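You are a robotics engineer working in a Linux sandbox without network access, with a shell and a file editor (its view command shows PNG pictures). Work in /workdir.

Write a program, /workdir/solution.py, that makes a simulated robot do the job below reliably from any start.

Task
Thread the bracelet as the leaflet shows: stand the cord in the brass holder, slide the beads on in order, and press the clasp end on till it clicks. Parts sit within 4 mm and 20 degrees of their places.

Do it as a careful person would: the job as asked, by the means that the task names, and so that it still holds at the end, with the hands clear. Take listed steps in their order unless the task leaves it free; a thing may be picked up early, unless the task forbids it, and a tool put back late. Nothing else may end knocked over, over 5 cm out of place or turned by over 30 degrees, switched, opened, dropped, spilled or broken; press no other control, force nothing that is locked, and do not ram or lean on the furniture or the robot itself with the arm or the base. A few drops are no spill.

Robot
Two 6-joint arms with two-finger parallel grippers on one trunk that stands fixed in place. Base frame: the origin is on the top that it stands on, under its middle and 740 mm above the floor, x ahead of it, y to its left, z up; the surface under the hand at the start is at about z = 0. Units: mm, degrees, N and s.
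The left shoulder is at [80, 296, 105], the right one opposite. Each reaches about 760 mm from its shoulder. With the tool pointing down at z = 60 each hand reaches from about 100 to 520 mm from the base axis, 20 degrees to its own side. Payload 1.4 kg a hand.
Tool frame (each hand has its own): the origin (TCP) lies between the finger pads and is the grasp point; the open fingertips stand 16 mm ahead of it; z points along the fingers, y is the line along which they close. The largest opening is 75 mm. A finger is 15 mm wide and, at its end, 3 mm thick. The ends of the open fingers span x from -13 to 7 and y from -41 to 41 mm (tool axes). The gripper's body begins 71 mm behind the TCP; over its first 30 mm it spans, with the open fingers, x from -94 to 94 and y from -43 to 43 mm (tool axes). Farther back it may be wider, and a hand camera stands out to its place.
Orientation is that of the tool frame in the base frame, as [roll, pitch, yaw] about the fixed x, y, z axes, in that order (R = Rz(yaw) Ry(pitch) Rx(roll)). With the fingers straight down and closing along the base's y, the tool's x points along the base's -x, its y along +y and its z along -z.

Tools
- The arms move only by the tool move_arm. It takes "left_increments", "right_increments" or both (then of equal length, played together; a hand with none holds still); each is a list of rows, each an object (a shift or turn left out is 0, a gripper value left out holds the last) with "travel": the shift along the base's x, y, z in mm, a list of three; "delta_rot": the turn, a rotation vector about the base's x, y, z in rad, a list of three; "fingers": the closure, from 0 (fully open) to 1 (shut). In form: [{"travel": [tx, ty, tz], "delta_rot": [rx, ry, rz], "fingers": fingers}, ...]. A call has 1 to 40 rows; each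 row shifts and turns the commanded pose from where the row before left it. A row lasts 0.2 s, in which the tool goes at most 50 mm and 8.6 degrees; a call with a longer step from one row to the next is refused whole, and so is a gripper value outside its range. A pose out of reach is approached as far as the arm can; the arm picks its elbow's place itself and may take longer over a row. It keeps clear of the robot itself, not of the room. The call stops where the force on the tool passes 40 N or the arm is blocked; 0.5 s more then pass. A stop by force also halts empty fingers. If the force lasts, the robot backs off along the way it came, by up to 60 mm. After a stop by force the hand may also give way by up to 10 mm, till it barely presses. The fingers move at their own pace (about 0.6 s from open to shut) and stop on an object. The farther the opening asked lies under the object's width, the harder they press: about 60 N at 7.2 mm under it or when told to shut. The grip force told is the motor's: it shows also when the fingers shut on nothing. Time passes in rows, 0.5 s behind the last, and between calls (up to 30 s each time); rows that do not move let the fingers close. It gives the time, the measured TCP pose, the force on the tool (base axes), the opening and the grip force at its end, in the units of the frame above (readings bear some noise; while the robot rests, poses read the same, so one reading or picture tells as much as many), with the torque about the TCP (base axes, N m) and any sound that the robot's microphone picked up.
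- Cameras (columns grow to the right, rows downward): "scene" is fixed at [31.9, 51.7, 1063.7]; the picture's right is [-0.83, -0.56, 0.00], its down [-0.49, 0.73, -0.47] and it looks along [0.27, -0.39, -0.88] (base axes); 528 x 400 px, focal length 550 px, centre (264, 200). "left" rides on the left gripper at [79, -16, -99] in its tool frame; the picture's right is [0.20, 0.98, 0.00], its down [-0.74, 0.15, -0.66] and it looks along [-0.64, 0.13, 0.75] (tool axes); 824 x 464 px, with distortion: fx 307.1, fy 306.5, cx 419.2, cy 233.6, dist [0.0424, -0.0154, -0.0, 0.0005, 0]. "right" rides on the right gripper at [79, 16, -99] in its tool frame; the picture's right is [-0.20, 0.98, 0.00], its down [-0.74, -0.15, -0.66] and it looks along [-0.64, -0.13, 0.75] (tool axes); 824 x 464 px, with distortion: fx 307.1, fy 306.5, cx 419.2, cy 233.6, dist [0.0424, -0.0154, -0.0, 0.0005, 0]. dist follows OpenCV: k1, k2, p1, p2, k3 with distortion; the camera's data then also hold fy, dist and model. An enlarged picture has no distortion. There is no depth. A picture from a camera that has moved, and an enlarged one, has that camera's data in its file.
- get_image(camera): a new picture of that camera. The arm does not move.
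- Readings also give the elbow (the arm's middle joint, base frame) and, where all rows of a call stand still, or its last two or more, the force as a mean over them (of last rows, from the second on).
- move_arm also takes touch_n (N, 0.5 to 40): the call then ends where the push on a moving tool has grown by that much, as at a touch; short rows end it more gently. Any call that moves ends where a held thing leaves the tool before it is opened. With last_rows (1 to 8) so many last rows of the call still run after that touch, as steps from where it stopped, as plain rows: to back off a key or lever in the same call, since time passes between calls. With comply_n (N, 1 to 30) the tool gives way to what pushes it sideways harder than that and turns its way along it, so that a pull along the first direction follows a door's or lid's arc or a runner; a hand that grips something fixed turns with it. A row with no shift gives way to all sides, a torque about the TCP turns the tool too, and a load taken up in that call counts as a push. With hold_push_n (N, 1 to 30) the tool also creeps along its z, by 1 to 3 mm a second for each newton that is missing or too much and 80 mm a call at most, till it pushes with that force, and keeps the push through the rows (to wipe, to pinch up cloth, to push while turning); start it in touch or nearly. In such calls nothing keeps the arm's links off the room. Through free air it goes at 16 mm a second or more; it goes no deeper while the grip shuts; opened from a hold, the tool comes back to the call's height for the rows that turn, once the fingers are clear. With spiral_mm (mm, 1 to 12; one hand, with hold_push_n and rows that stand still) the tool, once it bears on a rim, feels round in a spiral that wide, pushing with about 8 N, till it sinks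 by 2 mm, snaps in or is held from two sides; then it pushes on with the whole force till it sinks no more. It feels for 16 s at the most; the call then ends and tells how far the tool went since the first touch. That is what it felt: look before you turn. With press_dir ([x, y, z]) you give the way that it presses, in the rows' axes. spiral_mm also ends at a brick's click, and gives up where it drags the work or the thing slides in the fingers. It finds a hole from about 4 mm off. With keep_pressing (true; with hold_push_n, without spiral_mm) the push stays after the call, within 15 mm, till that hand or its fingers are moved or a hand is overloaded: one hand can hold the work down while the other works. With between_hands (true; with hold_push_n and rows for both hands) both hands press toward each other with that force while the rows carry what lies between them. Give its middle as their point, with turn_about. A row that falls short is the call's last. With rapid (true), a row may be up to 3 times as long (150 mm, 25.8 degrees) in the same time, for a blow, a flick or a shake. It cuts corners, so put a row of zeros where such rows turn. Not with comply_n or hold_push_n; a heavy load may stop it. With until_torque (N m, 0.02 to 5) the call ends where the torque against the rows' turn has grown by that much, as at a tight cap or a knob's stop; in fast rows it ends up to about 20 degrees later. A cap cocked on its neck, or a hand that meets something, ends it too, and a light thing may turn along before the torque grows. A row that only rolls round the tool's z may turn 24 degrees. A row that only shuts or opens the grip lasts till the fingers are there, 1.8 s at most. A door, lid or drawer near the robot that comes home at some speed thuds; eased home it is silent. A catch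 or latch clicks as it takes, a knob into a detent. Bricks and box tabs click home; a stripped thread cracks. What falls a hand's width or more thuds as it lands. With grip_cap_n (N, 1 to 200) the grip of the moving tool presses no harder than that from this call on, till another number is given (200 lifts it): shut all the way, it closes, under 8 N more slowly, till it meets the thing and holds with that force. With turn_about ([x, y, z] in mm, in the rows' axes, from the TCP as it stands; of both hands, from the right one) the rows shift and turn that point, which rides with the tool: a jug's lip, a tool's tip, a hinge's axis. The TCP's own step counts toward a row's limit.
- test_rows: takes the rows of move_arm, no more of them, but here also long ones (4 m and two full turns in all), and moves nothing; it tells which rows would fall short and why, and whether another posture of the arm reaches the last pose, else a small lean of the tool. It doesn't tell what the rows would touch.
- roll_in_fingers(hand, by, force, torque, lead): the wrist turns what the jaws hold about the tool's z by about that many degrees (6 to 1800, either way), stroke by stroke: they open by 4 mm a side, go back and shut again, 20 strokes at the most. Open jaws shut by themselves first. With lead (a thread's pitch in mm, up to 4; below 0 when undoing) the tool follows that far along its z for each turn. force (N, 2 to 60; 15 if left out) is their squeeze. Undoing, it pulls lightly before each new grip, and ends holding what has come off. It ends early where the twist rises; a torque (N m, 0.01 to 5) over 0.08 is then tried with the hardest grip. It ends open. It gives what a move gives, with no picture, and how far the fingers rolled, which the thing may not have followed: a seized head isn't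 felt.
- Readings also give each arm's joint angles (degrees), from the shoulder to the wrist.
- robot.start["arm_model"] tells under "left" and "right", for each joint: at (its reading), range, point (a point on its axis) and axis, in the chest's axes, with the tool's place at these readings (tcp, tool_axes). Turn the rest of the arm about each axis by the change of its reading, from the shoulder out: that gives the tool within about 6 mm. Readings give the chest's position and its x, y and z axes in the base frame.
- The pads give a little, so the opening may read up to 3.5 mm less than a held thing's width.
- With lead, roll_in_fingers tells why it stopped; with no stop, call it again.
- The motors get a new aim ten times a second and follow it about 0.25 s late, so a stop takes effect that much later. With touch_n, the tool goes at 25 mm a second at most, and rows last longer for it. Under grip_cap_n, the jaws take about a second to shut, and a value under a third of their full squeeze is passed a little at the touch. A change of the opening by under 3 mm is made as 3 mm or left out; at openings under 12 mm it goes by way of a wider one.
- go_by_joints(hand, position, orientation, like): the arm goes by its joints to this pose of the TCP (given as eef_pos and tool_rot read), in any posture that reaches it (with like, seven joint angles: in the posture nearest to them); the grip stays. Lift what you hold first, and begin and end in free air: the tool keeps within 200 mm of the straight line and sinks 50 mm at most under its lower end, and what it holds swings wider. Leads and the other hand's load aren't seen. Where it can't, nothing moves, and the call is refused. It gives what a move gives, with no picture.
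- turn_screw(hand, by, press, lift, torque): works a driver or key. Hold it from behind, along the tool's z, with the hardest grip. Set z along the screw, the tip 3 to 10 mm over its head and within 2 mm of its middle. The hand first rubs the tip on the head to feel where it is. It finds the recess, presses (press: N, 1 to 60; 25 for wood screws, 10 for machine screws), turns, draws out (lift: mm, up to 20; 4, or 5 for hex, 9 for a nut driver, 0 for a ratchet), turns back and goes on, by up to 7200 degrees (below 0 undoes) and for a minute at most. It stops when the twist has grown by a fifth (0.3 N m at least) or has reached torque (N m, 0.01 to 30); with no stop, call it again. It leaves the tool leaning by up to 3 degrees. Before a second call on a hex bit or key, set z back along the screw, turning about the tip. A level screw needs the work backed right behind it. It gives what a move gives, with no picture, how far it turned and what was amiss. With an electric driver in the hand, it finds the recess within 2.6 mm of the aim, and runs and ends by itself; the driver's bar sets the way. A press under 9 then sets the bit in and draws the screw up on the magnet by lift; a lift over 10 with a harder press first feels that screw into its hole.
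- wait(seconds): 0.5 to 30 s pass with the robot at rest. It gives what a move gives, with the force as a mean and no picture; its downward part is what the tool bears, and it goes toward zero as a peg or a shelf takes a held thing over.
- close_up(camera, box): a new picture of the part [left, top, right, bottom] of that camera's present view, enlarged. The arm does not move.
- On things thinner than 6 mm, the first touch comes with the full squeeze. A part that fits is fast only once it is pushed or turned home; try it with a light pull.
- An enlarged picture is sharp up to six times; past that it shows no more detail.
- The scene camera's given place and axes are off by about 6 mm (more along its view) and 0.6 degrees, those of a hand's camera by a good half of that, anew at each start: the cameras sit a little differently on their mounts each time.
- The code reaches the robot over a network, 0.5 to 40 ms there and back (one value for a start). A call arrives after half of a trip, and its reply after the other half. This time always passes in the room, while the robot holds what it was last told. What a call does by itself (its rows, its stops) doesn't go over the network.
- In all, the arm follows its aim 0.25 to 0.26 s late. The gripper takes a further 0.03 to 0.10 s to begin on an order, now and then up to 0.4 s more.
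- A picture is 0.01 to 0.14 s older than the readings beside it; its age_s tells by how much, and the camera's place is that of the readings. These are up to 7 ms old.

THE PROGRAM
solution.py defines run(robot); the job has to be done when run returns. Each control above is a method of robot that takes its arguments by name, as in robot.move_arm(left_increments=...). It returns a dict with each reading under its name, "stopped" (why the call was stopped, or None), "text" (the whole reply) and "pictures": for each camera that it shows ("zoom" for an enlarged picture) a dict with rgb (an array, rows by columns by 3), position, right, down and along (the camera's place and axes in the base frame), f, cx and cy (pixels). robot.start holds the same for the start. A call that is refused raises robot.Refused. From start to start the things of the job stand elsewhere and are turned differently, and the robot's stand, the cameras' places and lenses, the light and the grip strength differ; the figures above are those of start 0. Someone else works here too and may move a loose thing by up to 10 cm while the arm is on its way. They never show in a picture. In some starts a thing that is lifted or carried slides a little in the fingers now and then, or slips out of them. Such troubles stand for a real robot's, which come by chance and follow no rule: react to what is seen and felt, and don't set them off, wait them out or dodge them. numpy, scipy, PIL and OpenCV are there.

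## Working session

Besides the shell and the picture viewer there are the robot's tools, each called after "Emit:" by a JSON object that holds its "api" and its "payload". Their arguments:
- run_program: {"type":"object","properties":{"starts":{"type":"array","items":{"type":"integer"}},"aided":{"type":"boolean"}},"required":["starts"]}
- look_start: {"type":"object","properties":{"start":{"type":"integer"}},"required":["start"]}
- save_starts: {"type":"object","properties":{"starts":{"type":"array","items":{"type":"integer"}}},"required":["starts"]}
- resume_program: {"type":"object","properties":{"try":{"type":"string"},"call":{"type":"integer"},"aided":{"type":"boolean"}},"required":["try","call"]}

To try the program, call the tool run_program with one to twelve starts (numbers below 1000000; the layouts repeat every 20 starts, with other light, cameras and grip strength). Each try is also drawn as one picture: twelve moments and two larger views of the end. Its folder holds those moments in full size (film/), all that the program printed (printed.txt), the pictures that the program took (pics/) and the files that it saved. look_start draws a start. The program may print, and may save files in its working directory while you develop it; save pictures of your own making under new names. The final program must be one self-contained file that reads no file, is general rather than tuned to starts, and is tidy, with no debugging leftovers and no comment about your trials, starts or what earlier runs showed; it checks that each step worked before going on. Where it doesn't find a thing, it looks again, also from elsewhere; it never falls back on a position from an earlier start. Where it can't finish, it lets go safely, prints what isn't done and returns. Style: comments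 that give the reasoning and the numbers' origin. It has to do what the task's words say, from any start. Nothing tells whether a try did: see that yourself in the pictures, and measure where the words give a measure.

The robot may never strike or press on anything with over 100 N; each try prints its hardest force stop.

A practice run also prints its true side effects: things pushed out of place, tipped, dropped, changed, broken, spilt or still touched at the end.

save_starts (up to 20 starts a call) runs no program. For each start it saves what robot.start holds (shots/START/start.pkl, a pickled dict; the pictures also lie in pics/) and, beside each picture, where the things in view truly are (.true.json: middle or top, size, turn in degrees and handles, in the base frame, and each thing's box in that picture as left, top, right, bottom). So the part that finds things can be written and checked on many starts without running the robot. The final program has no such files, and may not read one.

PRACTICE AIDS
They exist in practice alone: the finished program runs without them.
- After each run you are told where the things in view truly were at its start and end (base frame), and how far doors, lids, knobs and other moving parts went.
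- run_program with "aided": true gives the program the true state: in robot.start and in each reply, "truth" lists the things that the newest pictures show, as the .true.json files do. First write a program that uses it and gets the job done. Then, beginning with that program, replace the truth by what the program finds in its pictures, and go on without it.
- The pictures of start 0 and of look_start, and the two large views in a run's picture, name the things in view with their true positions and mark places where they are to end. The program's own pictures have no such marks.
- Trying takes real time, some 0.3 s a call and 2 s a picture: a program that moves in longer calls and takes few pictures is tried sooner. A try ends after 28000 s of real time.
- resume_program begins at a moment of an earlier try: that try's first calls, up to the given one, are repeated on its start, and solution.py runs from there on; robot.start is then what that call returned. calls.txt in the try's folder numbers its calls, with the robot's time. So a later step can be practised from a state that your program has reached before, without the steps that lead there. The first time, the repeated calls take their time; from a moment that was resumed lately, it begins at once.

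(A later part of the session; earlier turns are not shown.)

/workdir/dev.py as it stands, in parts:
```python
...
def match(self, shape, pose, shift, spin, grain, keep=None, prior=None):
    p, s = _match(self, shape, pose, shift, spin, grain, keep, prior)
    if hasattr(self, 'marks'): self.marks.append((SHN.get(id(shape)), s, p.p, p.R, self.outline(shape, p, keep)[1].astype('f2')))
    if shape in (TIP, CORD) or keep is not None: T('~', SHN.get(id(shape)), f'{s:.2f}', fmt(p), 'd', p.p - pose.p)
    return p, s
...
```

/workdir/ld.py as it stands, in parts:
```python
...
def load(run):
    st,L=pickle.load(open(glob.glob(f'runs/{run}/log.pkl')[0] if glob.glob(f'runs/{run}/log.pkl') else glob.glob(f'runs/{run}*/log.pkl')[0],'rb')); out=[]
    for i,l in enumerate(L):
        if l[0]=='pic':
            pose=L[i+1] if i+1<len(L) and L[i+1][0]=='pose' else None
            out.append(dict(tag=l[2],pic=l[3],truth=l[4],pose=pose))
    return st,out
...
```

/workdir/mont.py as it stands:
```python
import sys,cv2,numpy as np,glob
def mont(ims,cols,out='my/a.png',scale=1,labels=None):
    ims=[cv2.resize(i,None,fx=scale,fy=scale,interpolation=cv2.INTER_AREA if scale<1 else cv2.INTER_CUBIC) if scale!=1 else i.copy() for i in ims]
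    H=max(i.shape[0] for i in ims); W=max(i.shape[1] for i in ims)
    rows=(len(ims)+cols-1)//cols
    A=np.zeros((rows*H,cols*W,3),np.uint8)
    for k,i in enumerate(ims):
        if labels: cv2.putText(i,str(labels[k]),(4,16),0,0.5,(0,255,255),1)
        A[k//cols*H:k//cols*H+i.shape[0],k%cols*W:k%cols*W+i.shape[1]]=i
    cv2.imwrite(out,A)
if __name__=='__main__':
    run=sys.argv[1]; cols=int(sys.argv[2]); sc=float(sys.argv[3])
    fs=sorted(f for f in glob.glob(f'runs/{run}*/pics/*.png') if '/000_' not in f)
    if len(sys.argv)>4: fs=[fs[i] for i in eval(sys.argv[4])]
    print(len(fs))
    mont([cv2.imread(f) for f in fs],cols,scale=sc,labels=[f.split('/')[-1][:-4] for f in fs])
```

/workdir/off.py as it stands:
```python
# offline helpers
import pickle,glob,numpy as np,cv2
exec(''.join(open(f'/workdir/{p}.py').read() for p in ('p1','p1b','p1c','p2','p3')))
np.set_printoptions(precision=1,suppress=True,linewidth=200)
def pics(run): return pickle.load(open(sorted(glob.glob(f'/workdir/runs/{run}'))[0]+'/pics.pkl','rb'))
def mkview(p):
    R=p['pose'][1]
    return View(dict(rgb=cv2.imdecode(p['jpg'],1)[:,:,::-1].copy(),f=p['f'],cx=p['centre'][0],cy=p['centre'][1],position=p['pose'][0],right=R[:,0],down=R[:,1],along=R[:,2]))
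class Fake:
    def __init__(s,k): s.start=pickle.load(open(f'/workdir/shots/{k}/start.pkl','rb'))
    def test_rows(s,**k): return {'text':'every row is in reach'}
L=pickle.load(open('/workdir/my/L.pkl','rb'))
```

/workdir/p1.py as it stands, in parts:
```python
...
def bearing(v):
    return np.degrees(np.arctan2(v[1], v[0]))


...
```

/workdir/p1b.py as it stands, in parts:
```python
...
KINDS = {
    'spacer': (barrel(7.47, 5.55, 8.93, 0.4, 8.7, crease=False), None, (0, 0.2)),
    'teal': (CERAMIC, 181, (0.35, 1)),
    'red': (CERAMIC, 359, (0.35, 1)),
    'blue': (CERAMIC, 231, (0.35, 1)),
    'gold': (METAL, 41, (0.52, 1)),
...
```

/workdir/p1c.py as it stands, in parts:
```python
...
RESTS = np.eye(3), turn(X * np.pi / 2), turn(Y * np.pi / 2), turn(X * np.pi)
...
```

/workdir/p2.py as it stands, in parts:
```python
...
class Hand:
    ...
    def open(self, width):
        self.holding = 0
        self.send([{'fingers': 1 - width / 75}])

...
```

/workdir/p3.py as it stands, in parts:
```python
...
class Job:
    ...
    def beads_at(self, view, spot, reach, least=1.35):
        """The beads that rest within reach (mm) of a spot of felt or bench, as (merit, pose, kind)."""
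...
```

Emit:
{"api": "run_program", "payload": {"starts": [3,7,10,13,25,31], "aided": true}}

```text
start 3: the program ran to its end; ended at 270 s after 249 calls; force stops 0; side effects: none; picture: runs/026_start3/film.png
truly, at the start (base frame, mm): silver ribbed spacer middle [271.0, -5.0, 9.0], turned -90.0 degrees; teal ceramic bead middle [266.0, -435.0, 11.0], turned -120.0 degrees; gold barrel bead middle [226.0, 2.0, 10.0], turned -119.0 degrees; red ceramic bead middle [310.0, -450.0, 11.0], turned -91.0 degrees; crystal barrel middle [212.0, -85.0, 14.0], turned -86.0 degrees; red ceramic bead middle [295.0, -352.0, 11.0], turned -112.0 degrees; gold barrel bead middle [257.0, -92.0, 10.0], turned -98.0 degrees; teal ceramic bead middle [324.0, -408.0, 11.0], turned -128.0 degrees; silver ribbed spacer middle [219.0, -41.0, 9.0], turned -82.0 degrees; brown bracelet cord middle [378.0, -75.0, 104.0], turned -85.0 degrees; silver clasp end middle [338.0, -367.0, 12.0], turned -109.0 degrees; oak spacer tube middle [425.0, 175.0, 60.0], turned -90.0 degrees; spring comb middle [367.0, 175.0, 60.0], turned -90.0 degrees; plain loom side middle [432.0, 380.0, 6.0], turned -90.0 degrees; bolted loom side middle [317.0, 380.0, 61.0], turned -90.0 degrees; oak parts rack middle [367.0, 175.0, 18.0], turned -90.0 degrees
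truly, at the end (base frame, mm): silver ribbed spacer middle [213.0, -117.0, 19.0], turned -40.0 degrees; teal ceramic bead middle [266.0, -435.0, 11.0], turned -120.0 degrees; gold barrel bead middle [226.0, 3.0, 10.0], turned -119.0 degrees; red ceramic bead middle [310.0, -450.0, 11.0], turned -91.0 degrees; crystal barrel middle [296.0, -215.0, 6.0], turned -59.0 degrees; red ceramic bead middle [363.0, -291.0, 7.0], turned -64.0 degrees; gold barrel bead middle [270.0, -90.0, 10.0], turned -28.0 degrees; teal ceramic bead middle [325.0, -409.0, 11.0], turned -128.0 degrees; silver ribbed spacer middle [341.0, -407.0, 9.0], turned -77.0 degrees; brown bracelet cord middle [378.0, -75.0, 104.0], turned -85.0 degrees; silver clasp end middle [310.0, -336.0, 12.0], turned 138.0 degrees; blue ceramic bead middle [281.0, -393.0, 11.0], turned -116.0 degrees; ceramic bead tray middle [303.0, -400.0, 7.0], turned -109.0 degrees; oak spacer tube middle [425.0, 175.0, 60.0], turned -90.0 degrees; spring comb middle [367.0, 175.0, 60.0], turned -90.0 degrees; plain loom side middle [432.0, 380.0, 6.0], turned -90.0 degrees
[('spacer', 0), ('crystal', 90), ('red', 90), ('spacer', 90), ('clasp', 90)]
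calls 249 pics 68 t 270 cpu 20 tries  []

start 7: the program ran to its end; ended at 356 s after 286 calls; force stops 0; side effects: none; picture: runs/026_start7/film.png
truly, at the start (base frame, mm): silver ribbed spacer middle [289.0, -12.0, 9.0], turned -71.0 degrees; teal ceramic bead middle [236.0, -360.0, 11.0], turned -136.0 degrees; gold barrel bead middle [244.0, -21.0, 10.0], turned -100.0 degrees; red ceramic bead middle [274.0, -387.0, 11.0], turned -107.0 degrees; crystal barrel middle [260.0, -107.0, 14.0], turned -67.0 degrees; red ceramic bead middle [287.0, -288.0, 11.0], turned -128.0 degrees; gold barrel bead middle [305.0, -99.0, 10.0], turned -79.0 degrees; teal ceramic bead middle [299.0, -351.0, 11.0], turned -144.0 degrees; brown bracelet cord middle [406.0, -61.0, 104.0], turned -91.0 degrees; silver clasp end middle [325.0, -315.0, 12.0], turned -125.0 degrees; oak spacer tube middle [425.0, 175.0, 60.0], turned -90.0 degrees; spring comb middle [367.0, 175.0, 60.0], turned -90.0 degrees; plain loom side middle [432.0, 380.0, 6.0], turned -90.0 degrees; bolted loom side middle [317.0, 380.0, 61.0], turned -90.0 degrees; warp roller middle [309.0, 175.0, 72.0], turned -90.0 degrees; oak parts rack middle [367.0, 175.0, 18.0], turned -90.0 degrees
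truly, at the end (base frame, mm): silver ribbed spacer middle [347.0, -191.0, 13.0], turned 132.0 degrees; teal ceramic bead middle [237.0, -360.0, 11.0], turned -136.0 degrees; gold barrel bead middle [245.0, -20.0, 10.0], turned -99.0 degrees; red ceramic bead middle [325.0, -142.0, 7.0], turned 159.0 degrees; red ceramic bead middle [287.0, -288.0, 11.0], turned -128.0 degrees; gold barrel bead middle [182.0, -84.0, 6.0], turned -38.0 degrees; teal ceramic bead middle [300.0, -351.0, 11.0], turned -144.0 degrees; brown bracelet cord middle [406.0, -61.0, 104.0], turned -91.0 degrees; silver clasp end middle [367.0, -114.0, 6.0], turned 131.0 degrees; beech cord block middle [406.0, -61.0, 11.0], turned -91.0 degrees; copper barrel bead middle [298.0, -55.0, 10.0], turned -74.0 degrees; cast bead tray middle [275.0, -58.0, 7.0], turned -79.0 degrees; oak spacer tube middle [425.0, 175.0, 60.0], turned -90.0 degrees; spring comb middle [367.0, 175.0, 60.0], turned -90.0 degrees; plain loom side middle [432.0, 380.0, 6.0], turned -90.0 degrees; bolted loom side middle [317.0, 380.0, 61.0], turned -90.0 degrees
[('spacer', 90), ('crystal', 180), ('spacer', 180), ('clasp', 90)]
calls 286 pics 72 t 356 cpu 78 tries  []

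start 10: the program ran to its end; ended at 276 s after 335 calls; force stops 0; side effects: none; picture: runs/026_start10/film.png
truly, at the start (base frame, mm): silver ribbed spacer middle [213.0, -114.0, 9.0], turned -50.0 degrees; teal ceramic bead middle [261.0, -443.0, 11.0], turned -109.0 degrees; gold barrel bead middle [174.0, -138.0, 10.0], turned -79.0 degrees; red ceramic bead middle [307.0, -449.0, 11.0], turned -80.0 degrees; crystal barrel middle [219.0, -213.0, 14.0], turned -46.0 degrees; red ceramic bead middle [274.0, -356.0, 11.0], turned -101.0 degrees; gold barrel bead middle [259.0, -190.0, 10.0], turned -58.0 degrees; teal ceramic bead middle [313.0, -406.0, 11.0], turned -117.0 degrees; silver ribbed spacer middle [196.0, -176.0, 9.0], turned -42.0 degrees; brown bracelet cord middle [450.0, -113.0, 104.0], turned -72.0 degrees; silver clasp end middle [319.0, -362.0, 12.0], turned -98.0 degrees; oak spacer tube middle [425.0, 175.0, 60.0], turned -90.0 degrees; spring comb middle [367.0, 175.0, 60.0], turned -90.0 degrees; plain loom side middle [432.0, 380.0, 6.0], turned -90.0 degrees; bolted loom side middle [317.0, 380.0, 61.0], turned -90.0 degrees; warp roller middle [309.0, 175.0, 72.0], turned -90.0 degrees
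truly, at the end (base frame, mm): silver ribbed spacer middle [338.0, -384.0, 9.0], turned -99.0 degrees; teal ceramic bead middle [261.0, -443.0, 11.0], turned -109.0 degrees; gold barrel bead middle [173.0, -138.0, 10.0], turned -79.0 degrees; red ceramic bead middle [391.0, -288.0, 7.0], turned 107.0 degrees; crystal barrel middle [294.0, -220.0, 6.0], turned -59.0 degrees; red ceramic bead middle [274.0, -356.0, 11.0], turned -101.0 degrees; gold barrel bead middle [380.0, -53.0, 6.0], turned -94.0 degrees; teal ceramic bead middle [313.0, -406.0, 11.0], turned -117.0 degrees; silver ribbed spacer middle [235.0, -108.0, 9.0], turned -20.0 degrees; brown bracelet cord middle [450.0, -113.0, 104.0], turned -72.0 degrees; silver clasp end middle [328.0, -317.0, 6.0], turned -84.0 degrees; ceramic bead tray middle [290.0, -402.0, 7.0], turned -98.0 degrees; blue ceramic bead middle [267.0, -399.0, 11.0], turned -105.0 degrees; oak spacer tube middle [425.0, 175.0, 60.0], turned -90.0 degrees; spring comb middle [367.0, 175.0, 60.0], turned -90.0 degrees; plain loom side middle [432.0, 380.0, 6.0], turned -90.0 degrees
[('spacer', 0), ('crystal', 90), ('spacer', 90), ('clasp', 90)]
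calls 335 pics 64 t 276 cpu 21 tries  []

start 13: the program ran to its end; ended at 414 s after 323 calls; force stops 0; side effects: none; picture: runs/026_start13/film.png
truly, at the start (base frame, mm): silver ribbed spacer middle [278.0, 16.0, 9.0], turned -85.0 degrees; teal ceramic bead middle [209.0, -412.0, 11.0], turned -103.0 degrees; gold barrel bead middle [232.0, 19.0, 10.0], turned -114.0 degrees; red ceramic bead middle [255.0, -414.0, 11.0], turned -74.0 degrees; crystal barrel middle [226.0, -69.0, 14.0], turned -81.0 degrees; gold barrel bead middle [272.0, -72.0, 10.0], turned -93.0 degrees; silver ribbed spacer middle [229.0, -25.0, 9.0], turned -77.0 degrees; brown bracelet cord middle [433.0, -96.0, 104.0], turned -90.0 degrees; spring comb middle [367.0, 175.0, 60.0], turned -90.0 degrees; oak spacer tube middle [425.0, 175.0, 60.0], turned -90.0 degrees; plain loom side middle [432.0, 380.0, 6.0], turned -90.0 degrees; bolted loom side middle [317.0, 380.0, 61.0], turned -90.0 degrees; warp roller middle [309.0, 175.0, 72.0], turned -90.0 degrees; oak parts rack middle [367.0, 175.0, 18.0], turned -90.0 degrees; ceramic bead tray middle [234.0, -369.0, 7.0], turned -92.0 degrees; red roller knob middle [367.0, 102.0, 10.0], turned -90.0 degrees
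truly, at the end (base frame, mm): silver ribbed spacer middle [239.0, -34.0, 9.0], turned 3.0 degrees; teal ceramic bead middle [209.0, -412.0, 11.0], turned -103.0 degrees; gold barrel bead middle [233.0, 20.0, 10.0], turned -114.0 degrees; red ceramic bead middle [223.0, -221.0, 7.0], turned 106.0 degrees; crystal barrel middle [364.0, -94.0, 6.0], turned 66.0 degrees; gold barrel bead middle [405.0, -440.0, 8.0], turned -110.0 degrees; teal ceramic bead middle [257.0, -370.0, 11.0], turned -111.0 degrees; silver ribbed spacer middle [315.0, -245.0, 5.0], turned -167.0 degrees; brown bracelet cord middle [433.0, -96.0, 104.0], turned -90.0 degrees; silver clasp end middle [427.0, -372.0, 6.0], turned 97.0 degrees; spring comb middle [367.0, 175.0, 60.0], turned -90.0 degrees; oak spacer tube middle [425.0, 175.0, 60.0], turned -90.0 degrees; plain loom side middle [432.0, 380.0, 6.0], turned -90.0 degrees; ceramic bead tray middle [234.0, -369.0, 7.0], turned -92.0 degrees; bolted loom side middle [317.0, 380.0, 61.0], turned -90.0 degrees; warp roller middle [309.0, 175.0, 72.0], turned -90.0 degrees
[('spacer', 90), ('red', 180), ('crystal', 90), ('spacer', 90)]
calls 323 pics 83 t 414 cpu 119 tries  []

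start 25: the program ran to its end; ended at 262 s after 289 calls; force stops 0; side effects: none; picture: runs/026_start25/film.png
truly, at the start (base frame, mm): silver ribbed spacer middle [270.0, -9.0, 9.0], turned -96.0 degrees; teal ceramic bead middle [218.0, -345.0, 11.0], turned -69.0 degrees; gold barrel bead middle [225.0, 2.0, 10.0], turned -125.0 degrees; red ceramic bead middle [257.0, -321.0, 11.0], turned -40.0 degrees; crystal barrel middle [203.0, -83.0, 14.0], turned -92.0 degrees; red ceramic bead middle [172.0, -270.0, 11.0], turned -61.0 degrees; gold barrel bead middle [248.0, -95.0, 10.0], turned -104.0 degrees; teal ceramic bead middle [234.0, -283.0, 11.0], turned -77.0 degrees; silver ribbed spacer middle [214.0, -40.0, 9.0], turned -88.0 degrees; brown bracelet cord middle [473.0, -137.0, 104.0], turned -107.0 degrees; silver clasp end middle [211.0, -246.0, 12.0], turned -58.0 degrees; oak spacer tube middle [425.0, 175.0, 60.0], turned -90.0 degrees; spring comb middle [367.0, 175.0, 60.0], turned -90.0 degrees; plain loom side middle [432.0, 380.0, 6.0], turned -90.0 degrees; bolted loom side middle [317.0, 380.0, 61.0], turned -90.0 degrees; oak parts rack middle [367.0, 175.0, 18.0], turned -90.0 degrees
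truly, at the end (base frame, mm): silver ribbed spacer middle [550.0, -407.0, 5.0], turned 161.0 degrees; teal ceramic bead middle [220.0, -346.0, 11.0], turned -70.0 degrees; gold barrel bead middle [225.0, 3.0, 10.0], turned -123.0 degrees; red ceramic bead middle [325.0, -257.0, 7.0], turned -71.0 degrees; crystal barrel middle [205.0, -50.0, 10.0], turned -46.0 degrees; red ceramic bead middle [174.0, -271.0, 11.0], turned -62.0 degrees; gold barrel bead middle [413.0, -128.0, 8.0], turned -105.0 degrees; teal ceramic bead middle [236.0, -284.0, 11.0], turned -78.0 degrees; silver ribbed spacer middle [563.0, -402.0, 5.0], turned 98.0 degrees; brown bracelet cord middle [473.0, -137.0, 104.0], turned -107.0 degrees; silver clasp end middle [344.0, -378.0, 8.0], turned 85.0 degrees; oak spacer tube middle [425.0, 175.0, 60.0], turned -90.0 degrees; spring comb middle [367.0, 175.0, 60.0], turned -90.0 degrees; plain loom side middle [432.0, 380.0, 6.0], turned -90.0 degrees; ceramic bead tray middle [217.0, -296.0, 7.0], turned -59.0 degrees; bolted loom side middle [317.0, 380.0, 61.0], turned -90.0 degrees
[('red', 90), ('crystal', 90), ('gold', 90), ('clasp', 90)]
calls 289 pics 63 t 262 cpu 20 tries  []

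start 31: the program ran to its end; ended at 269 s after 267 calls; force stops 0; side effects: none; picture: runs/026_start31/film.png
truly, at the start (base frame, mm): teal ceramic bead middle [218.0, -314.0, 11.0], turned -102.0 degrees; gold barrel bead middle [237.0, -31.0, 10.0], turned -95.0 degrees; red ceramic bead middle [264.0, -314.0, 11.0], turned -73.0 degrees; crystal barrel middle [261.0, -116.0, 14.0], turned -62.0 degrees; red ceramic bead middle [219.0, -226.0, 11.0], turned -94.0 degrees; teal ceramic bead middle [265.0, -270.0, 11.0], turned -110.0 degrees; brown bracelet cord middle [415.0, -100.0, 104.0], turned -113.0 degrees; silver clasp end middle [265.0, -226.0, 12.0], turned -91.0 degrees; spring comb middle [367.0, 175.0, 60.0], turned -90.0 degrees; oak spacer tube middle [425.0, 175.0, 60.0], turned -90.0 degrees; plain loom side middle [432.0, 380.0, 6.0], turned -90.0 degrees; bolted loom side middle [317.0, 380.0, 61.0], turned -90.0 degrees; warp roller middle [309.0, 175.0, 72.0], turned -90.0 degrees; oak parts rack middle [367.0, 175.0, 18.0], turned -90.0 degrees; ceramic bead tray middle [242.0, -270.0, 7.0], turned -91.0 degrees; blue ceramic bead middle [219.0, -270.0, 11.0], turned -98.0 degrees
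truly, at the end (base frame, mm): silver ribbed spacer middle [239.0, -85.0, 9.0], turned -50.0 degrees; teal ceramic bead middle [218.0, -314.0, 11.0], turned -102.0 degrees; red ceramic bead middle [290.0, -396.0, 7.0], turned -124.0 degrees; crystal barrel middle [483.0, -402.0, 6.0], turned -108.0 degrees; red ceramic bead middle [219.0, -226.0, 11.0], turned -94.0 degrees; gold barrel bead middle [305.0, -101.0, 10.0], turned -74.0 degrees; teal ceramic bead middle [265.0, -270.0, 11.0], turned -110.0 degrees; brown bracelet cord middle [415.0, -100.0, 104.0], turned -114.0 degrees; silver clasp end middle [355.0, -93.0, 8.0], turned -69.0 degrees; cast bead tray middle [272.0, -64.0, 7.0], turned -75.0 degrees; copper barrel bead middle [294.0, -59.0, 10.0], turned -70.0 degrees; spring comb middle [367.0, 175.0, 60.0], turned -90.0 degrees; oak spacer tube middle [425.0, 175.0, 60.0], turned -90.0 degrees; plain loom side middle [432.0, 380.0, 6.0], turned -90.0 degrees; bolted loom side middle [317.0, 380.0, 61.0], turned -90.0 degrees; warp roller middle [309.0, 175.0, 72.0], turned -90.0 degrees
[('gold', 180), ('red', 90), ('spacer', 0), ('clasp', 0), ('spacer', 0)]
calls 267 pics 70 t 269 cpu 21 tries  []
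```

```bash
cd /workdir && cat > fallen.py <<'E'
from off import *
D=[]
for d in sorted(glob.glob('runs/026*')):
    for i,p in enumerate(pickle.load(open(d+'/pics.pkl','rb'))):
        if 'label' in p: p['id']=f"{d.split('start')[1]}:{i}"; D.append(p)
E
python - <<'E'
from fallen import *
from mont import mont
ims=[];labs=[];seen=set()
for p in D:
    k,c,yaw,tilt,how=p['label']
    if how=='zoom' and k in('spacer','clasp','crystal') and (k,tuple(c)) not in seen:
        seen.add((k,tuple(c))); im=cv2.imdecode(p['jpg'],1); ims.append(im[32:432,212:612]); labs.append(p['id']+' '+k[:2]+str(tilt))
print(len(D),len(ims)); mont(ims,7,scale=.5,labels=labs)
E
```

```text
181 20
```

View /workdir/my/a.png

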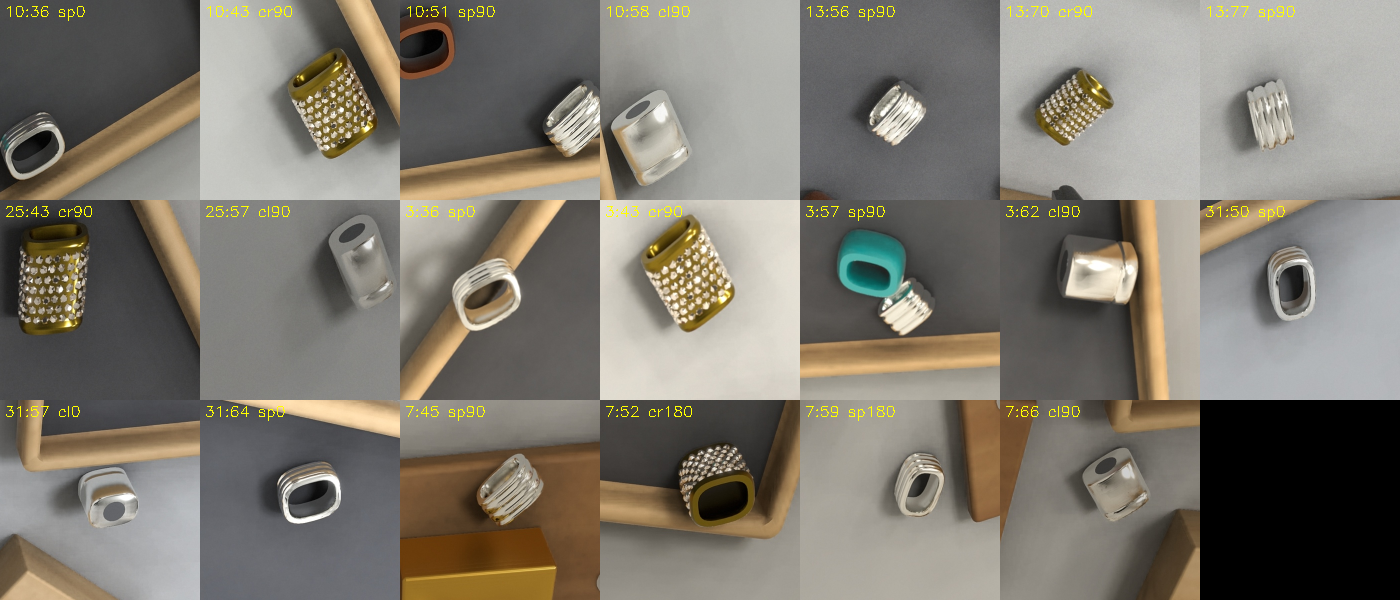

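```bash
cd /workdir && cat > t26.py <<'E'
from fallen import *
import sys,time,collections,multiprocessing as mp
if len(sys.argv)>2: exec(open(sys.argv[2]).read())
def judge(p):
    k,c,yaw,tilt,how=p['label']; j=Job(Fake(3)); j.rests=RESTS; j.white=p['white']; v=mkview(p); h=KINDS[k][0].half
    sup=min((0,4,8,14),key=lambda s:(min(abs(c[2]-s-x) for x in (h[:2] if tilt==90 else h[2:]))+(s>4)*.3))
    narrow=tilt==90 and abs(c[2]-sup-h[0])<abs(c[2]-sup-h[1])
    f=[x for x in j.beads_at(v,np.array([c[0],c[1],min(sup,4)]),22,0.7)]
    def right(x):
        R=x[1].R
        if x[2]!=k: return False
        if tilt==90:
            if abs(R[2,2])>.5: return False
            return abs(R[2,0])>.5 if narrow else abs(R[2,1])>.5 and abs((bearing(R[:,0])-yaw+90)%180-90)<15
        return abs(R[2,2])>.5 and abs((bearing(R[:,0])-yaw+90)%180-90)<15 and (k!='clasp' or (R[2,2]>0)==(tilt==0))
    ok=[x for x in f if right(x)]; bad=[x for x in f if x[2] in('spacer','clasp','crystal') and not right(x)]
    return p['id'],k,tilt,how,ok[0][0] if ok else 0,(bad[0][0],bad[0][2],round(abs(bad[0][1].R[2])@[2,1,0])) if bad else None
S=[p for p in D if re.match(sys.argv[1],p['label'][4])]
t=time.time()
with mp.Pool(2) as pool: R=pool.map(judge,S)
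g=collections.defaultdict(list)
for i,k,tilt,how,m,b in R: g[how[:4],k].append(f'{m:.2f}'[(m<1):] if m and not(b and b[0]>m) else f"[{i} {m:.1f} {b and f'{b[1][:2]}{b[2]} {b[0]:.2f}'}]")
for k in sorted(g): print(*k,*sorted(g[k]))
print(sum(1 for r in R if r[4] and not(r[5] and r[5][0]>r[4])),'of',len(R),f'{time.time()-t:.0f}s')
E
python t26.py '.'
```

```text
Traceback (most recent call last):
  File "/workdir/t26.py", line 22, in <module>
    for i,k,tilt,how,m,b in R: g[how[:4],k].append(f'{m:.2f}'[(m<1):] if m and not(b and b[0]>m) else f"[{i} {m:.1f} {b and f'{b[1][:2]}{b[2]} {b[0]:.2f}'}]")
                                                   ~~~~~~~~~~^^^^^^^^
TypeError: slice indices must be integers or None or have an __index__ method
```

```bash
cd /workdir && ls && wc -l p1.py p1b.py p1c.py p2.py p3.py dev.py && cat p1.py
```

```text
__pycache__
dev.py
ed.py
ev.sh
exp.py
fallen.py
kin.py
kin0.py
lay.py
ld.py
lib0.py
lib1.py
mk.sh
mkx.sh
mont.py
moved.py
multi.py
my
off.py
p1.py
p1b.py
p1c.py
p2.py
p3.py
pics
runs
scan.py
sec.sh
shots
show.py
shp.py
solution.py
start0
t1.py
t10.py
t11.py
t12.py
t13.py
t14.py
t15.py
t16.py
t17.py
t2.py
t20.py
t21.py
t22.py
t23.py
t24.py
t25.py
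t26.py
t3.py
t4.py
t5.py
t6.py
t7.py
t8.py
t9.py
tr.sh
vis0.py
  256 p1.py
   31 p1b.py
   57 p1c.py
  300 p2.py
  719 p3.py
  141 dev.py
 1504 total
import colorsys
import copy
import itertools
import re

import cv2
import numpy as np
from scipy.ndimage import gaussian_filter1d
from scipy.spatial.transform import Rotation

X, Y, Z = np.eye(3)


def turn(w):
    """The matrix of a rotation vector (rad)."""
    return cv2.Rodrigues(np.asarray(w, float))[0]


def turn_z(degrees):
    return turn(Z * np.radians(degrees))


def rotvec(R):
    return Rotation.from_matrix(R).as_rotvec()


def unit(v):
    return v / (np.linalg.norm(v, axis=-1, keepdims=True) + 1e-12)


def bearing(v):
    return np.degrees(np.arctan2(v[1], v[0]))


def aligned(R, direction):
    """R, turned so that whichever of its axes is nearest to the direction lies along it."""
    parts = direction @ R
    axis = abs(parts).argmax()
    return turn(np.cross(R[:, axis], direction * np.sign(parts[axis]))) @ R


class Pose:
    """A rigid placement; a @ b composes two, a(points) moves points."""

    def __init__(self, p=(0, 0, 0), R=np.eye(3)):
        self.p, self.R = np.array(p, float), np.array(R, float)

    def __call__(self, points):
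        return np.asarray(points, float) @ self.R.T + self.p

    def __matmul__(self, other):
        return Pose(self(other.p), self.R @ other.R)

    def inv(self):
        return Pose(-self.p @ self.R, self.R.T)

    def moved(self, shift=0, spin=(0, 0, 0)):
        return Pose(self.p + shift, turn(spin) @ self.R)


def oval(a, b, z, power=3.0, count=72):
    """A superellipse with half axes a and b at height z."""
    t = (np.arange(count) + 0.5) * 2 * np.pi / count
    c, s = np.cos(t), np.sin(t)
    r = (abs(c) ** power + abs(s) ** power) ** (-1 / power)
    return np.stack([a * r * c, b * r * s, np.full(count, z)], 1)


def around(loop, step):
    """Evenly spaced points on a closed polygon, with its direction at each."""
    edge = np.roll(loop, -1, 0) - loop
    ends = np.cumsum(np.linalg.norm(edge, axis=1))
    at = np.arange(step / 2, ends[-1], step)
    i = np.searchsorted(ends, at)
    along = unit(edge[i])
    return loop[i] + edge[i] - along * (ends[i] - at)[:, None], along


class Solid:
    """A convex body, known by its silhouette and by the rims drawn on its two end faces."""

    def __init__(self, skin, top=(), bottom=(), step=0.5):
        self.skin, self.step = np.vstack(skin), step
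        self.rims = [(rim, 1) for rim in top] + [(rim, -1) for rim in bottom]

    def silhouette(self, eye):
        ahead = unit(self.skin.mean(0) - eye)
        side = unit(np.cross(ahead, np.eye(3)[np.argmin(abs(ahead))]))
        rays = (self.skin - eye) @ np.array([side, np.cross(ahead, side), ahead]).T
        flat = (1000 * rays[:, :2] / rays[:, 2:]).astype('f4')
        return self.skin[cv2.convexHull(flat, returnPoints=False)[:, 0]]

    def outline(self, eye):
        """Points and directions of the edges seen from eye (all in the body's frame)."""
        loops = [self.silhouette(eye)]
        loops += [rim for rim, side in self.rims if unit(eye - rim[0])[2] * side > 0.15]
        parts = [around(loop, self.step) for loop in loops]
        return np.vstack([p for p, _ in parts]), np.vstack([d for _, d in parts])


class View:
    """A picture, freed of distortion, and the pose of the camera that took it."""

    def __init__(self, picture):
        self.rgb, self.f = picture['rgb'], picture['f']
        self.centre = np.array([picture['cx'], picture['cy']])
        self.size = np.array(self.rgb.shape[1::-1])
        if picture.get('dist') is not None:
            cx, cy = self.centre - 0.5
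            lens = np.array([[self.f, 0, cx], [0, picture['fy'], cy], [0, 0, 1]])
            ideal = np.array([[self.f, 0, cx], [0, self.f, cy], [0, 0, 1]])
            maps = cv2.initUndistortRectifyMap(lens, np.array(picture['dist']), None, ideal,
                                               tuple(self.size), cv2.CV_32FC1)
            self.rgb = cv2.remap(self.rgb, *maps, cv2.INTER_CUBIC, borderMode=cv2.BORDER_REPLICATE)
        self.smooth = cv2.GaussianBlur(self.rgb.astype('f4'), (0, 0), 0.8)
        axes = np.array([picture['right'], picture['down'], picture['along']]).T
        self.pose = Pose(picture['position'], Rotation.from_matrix(axes).as_matrix())

    def within(self, frame):
        """The same view, with everything to be given in that frame."""
        view = copy.copy(self)
        view.pose = frame.inv() @ self.pose
        return view

    def woody(self):
        """The same view with red less blue for its picture: wood and brass alone stand out."""
        view = copy.copy(self)
        red, blue = self.smooth[..., :1], self.smooth[..., 2:]
        view.smooth = (250 * (red - blue) / (red + blue + 40)).repeat(3, 2)
        return view

    def overhead(self, centre, half, grain):
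        """The view as if its camera were turned straight down: a level shift then only shifts
        the picture. It covers half (mm) to each side of centre, at grain mm a pixel."""
        view = copy.copy(self)
        view.pose = Pose(self.pose.p, np.diag([1, -1, -1]))
        view.f, view.size = (self.pose.p - centre)[2] / grain, np.full(2, int(2 * half / grain))
        view.centre = view.size / 2 + (self.pose.p - centre)[:2] * [1, -1] / grain
        steps = (np.arange(view.size[0]) + 0.5 - view.size[0] / 2) * grain
        uv = self.project(centre + steps[None, :, None] * X - steps[:, None, None] * Y)
        blur = 0.4 * grain * self.scale(centre)
        view.smooth = self.sample(uv, cv2.GaussianBlur(self.smooth, (0, 0), min(blur, 3)))
        view.smooth[~self.shows(uv, 1)] = np.nan
        return view

    def project(self, points):
        d = self.pose.inv()(points)
        return self.centre + self.f * d[..., :2] / np.maximum(d[..., 2:], 1)

    def shows(self, uv, margin=4):
        return ((uv > margin) & (uv < self.size - margin)).all(-1)

    def scale(self, point):
        """Pixels per millimetre at that point."""
        return self.f / max(self.pose.inv()(point)[2], 1)

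    def sample(self, uv, image=None):
        uv = (uv - 0.5).astype('f4')
        return cv2.remap(self.smooth if image is None else image, uv[..., 0], uv[..., 1],
                         cv2.INTER_LINEAR, borderMode=cv2.BORDER_REPLICATE)

    def outline(self, shape, pose, keep=None):
        """The shape's edges in this picture: points in space, pixels and pixel normals."""
        points, along = shape.outline(pose.inv()(self.pose.p))
        points, along = pose(points), along @ pose.R.T
        uv = self.project(points)
        tangent = unit(self.project(points + 0.05 * along) - uv)
        ok = self.shows(uv) & (True if keep is None else keep(points))
        return points[ok], uv[ok], tangent[ok, ::-1] * [-1, 1]

    def edges(self, uv, normal, reach):
        """Along each normal: how far off the likeliest edge lies (pixels), and how clear it is."""
        t = np.arange(-np.ceil(reach) - 1.5, np.ceil(reach) + 1.6, 0.5)
        line = uv[:, None] + t[:, None] * normal[:, None]
        tangent = normal[:, None, ::-1] * [-1, 1]
        profile = sum(self.sample(line + k * tangent) for k in (-2, 0, 2)) / 3
        slope = np.linalg.norm(profile[:, 2:] - profile[:, :-2], axis=2)
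        before, mid, after, t = slope[:, :-2], slope[:, 1:-1], slope[:, 2:], t[2:-2]
        # Clear edges count alike, however bright: a glint must not outbid the true rim.
        clear = mid / (mid + 8) * (mid >= after) * (mid > before) * (mid > 2)
        pick = np.arange(len(uv)), (clear * np.exp(-0.5 * (t / reach) ** 2)).argmax(1)
        a, b, c = before[pick], mid[pick], after[pick]
        return t[pick[1]] + 0.25 * (a - c) / np.minimum(a - 2 * b + c, -1e-6), clear[pick]

    def fit(self, shape, pose, shift, spin, reaches, keep=None, prior=None):
        """Draws the pose onto the edges; returns it and the share of the outline found.

        shift (mm) and spin (degrees) tell how far, along and about the base axes, the truth
        may lie from the prior pose."""
        prior = prior or pose
        trust = np.diag(1 / np.r_[np.ones(3) * shift, np.radians(np.ones(3) * spin)] ** 2)
        share = 0
        for reach in reaches:
            points, uv, normal = self.outline(shape, pose, keep)
            if len(uv) < 12:
                return pose, 0
            miss, clear = self.edges(uv, normal, reach)
            d = self.pose.inv()(points)
            slant = -(normal * d[:, :2]).sum(1) / d[:, 2]
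            pull = (np.c_[normal, slant] * self.f / d[:, 2:]) @ self.pose.R.T
            J = np.c_[pull, np.cross(points - pose.p, pull)]
            drift = np.r_[pose.p - prior.p, rotvec(pose.R @ prior.R.T)]
            noise, step = max(0.6, reach / 4), np.zeros(6)
            for _ in range(6):
                # Neighbouring edge points err alike, so a whole outline counts as 40 readings.
                weight = 40 / len(uv) * clear / (noise ** 2 + (miss - J @ step) ** 2)
                step = np.linalg.solve(J.T * weight @ J + trust, J.T * weight @ miss - trust @ drift)
            pose = pose.moved(step[:3], step[3:])
            share = np.mean((abs(miss - J @ step) < 1) * np.minimum(2 * clear, 1))
        return pose, share

    def match(self, shape, pose, shift, spin, grain, keep=None, prior=None):
        """Fits from coarse (grain mm a pixel) to fine; the share is that of the coarse fit."""
        prior = prior or pose
        pose, share = self.coarse(pose.p, grain).fit(shape, pose, shift, spin, (6, 4, 3, 2), keep, prior)
        return self.fit(shape, pose, shift, spin, (3, 2, 2), keep, prior)[0], share

    def colour(self, shape, pose, white):
        """Hue (degrees) and saturation of what lies inside the shape's silhouette."""
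        uv = self.project(pose(0.85 * shape.silhouette(pose.inv()(self.pose.p))))
        mask = cv2.fillConvexPoly(np.zeros(self.smooth.shape[:2], 'u1'), uv.astype('i4'), 1)
        hue, saturation, _ = colorsys.rgb_to_hsv(*(cv2.mean(self.smooth, mask)[:3] / white + 1e-3))
        return 360 * hue, saturation

    def search(self, shape, poses, reach, keep=None):
        """Slides each pose up to reach (mm) across the picture; returns (score, pose), best first.

        Only the direction of edges is compared, so that colour, light and reflections matter
        little."""
        gx, gy = (cv2.Sobel(self.smooth, -1, *d, scale=1 / 8) for d in ((1, 0), (0, 1)))
        field = np.dstack([(gx * gx - gy * gy).sum(2), 2 * (gx * gy).sum(2)])
        field = np.nan_to_num(field / ((gx * gx + gy * gy).sum(2)[..., None] + 30))
        r = int(reach * self.scale(poses[0].p)) + 1
        field = cv2.copyMakeBorder(field, *[r] * 4, cv2.BORDER_CONSTANT)
        found = []
        for pose in poses:
            _, uv, normal = self.outline(shape, pose, keep)
            if len(uv) < 12:
                continue
            cells = uv.astype(int) + r
            low, high = cells.min(0), cells.max(0) + 1
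            stamp = np.zeros((*(high - low)[::-1], 2), 'f4')
            np.add.at(stamp, tuple((cells - low).T[::-1]),
                      np.c_[normal[:, 0] ** 2 - normal[:, 1] ** 2, 2 * normal.prod(1)] / len(uv))
            window = field[low[1] - r:high[1] + r, low[0] - r:high[0] + r]
            _, score, _, at = cv2.minMaxLoc(cv2.matchTemplate(window, stamp, cv2.TM_CCORR))
            shift = self.pose.R[:, :2] @ (np.array(at) - r) / self.scale(pose.p)
            found.append((score, pose.moved(shift)))
        return sorted(found, key=lambda f: -f[0])

    def coarse(self, point, grain):
        """The view shrunk to grain mm a pixel at that point."""
        view, k = copy.copy(self), min(1, 1 / (grain * self.scale(point)))
        view.smooth = cv2.resize(self.smooth, None, fx=k, fy=k, interpolation=cv2.INTER_AREA)
        view.f, view.centre, view.size = self.f * k, self.centre * k, np.array(view.smooth.shape[1::-1])
        return view
```

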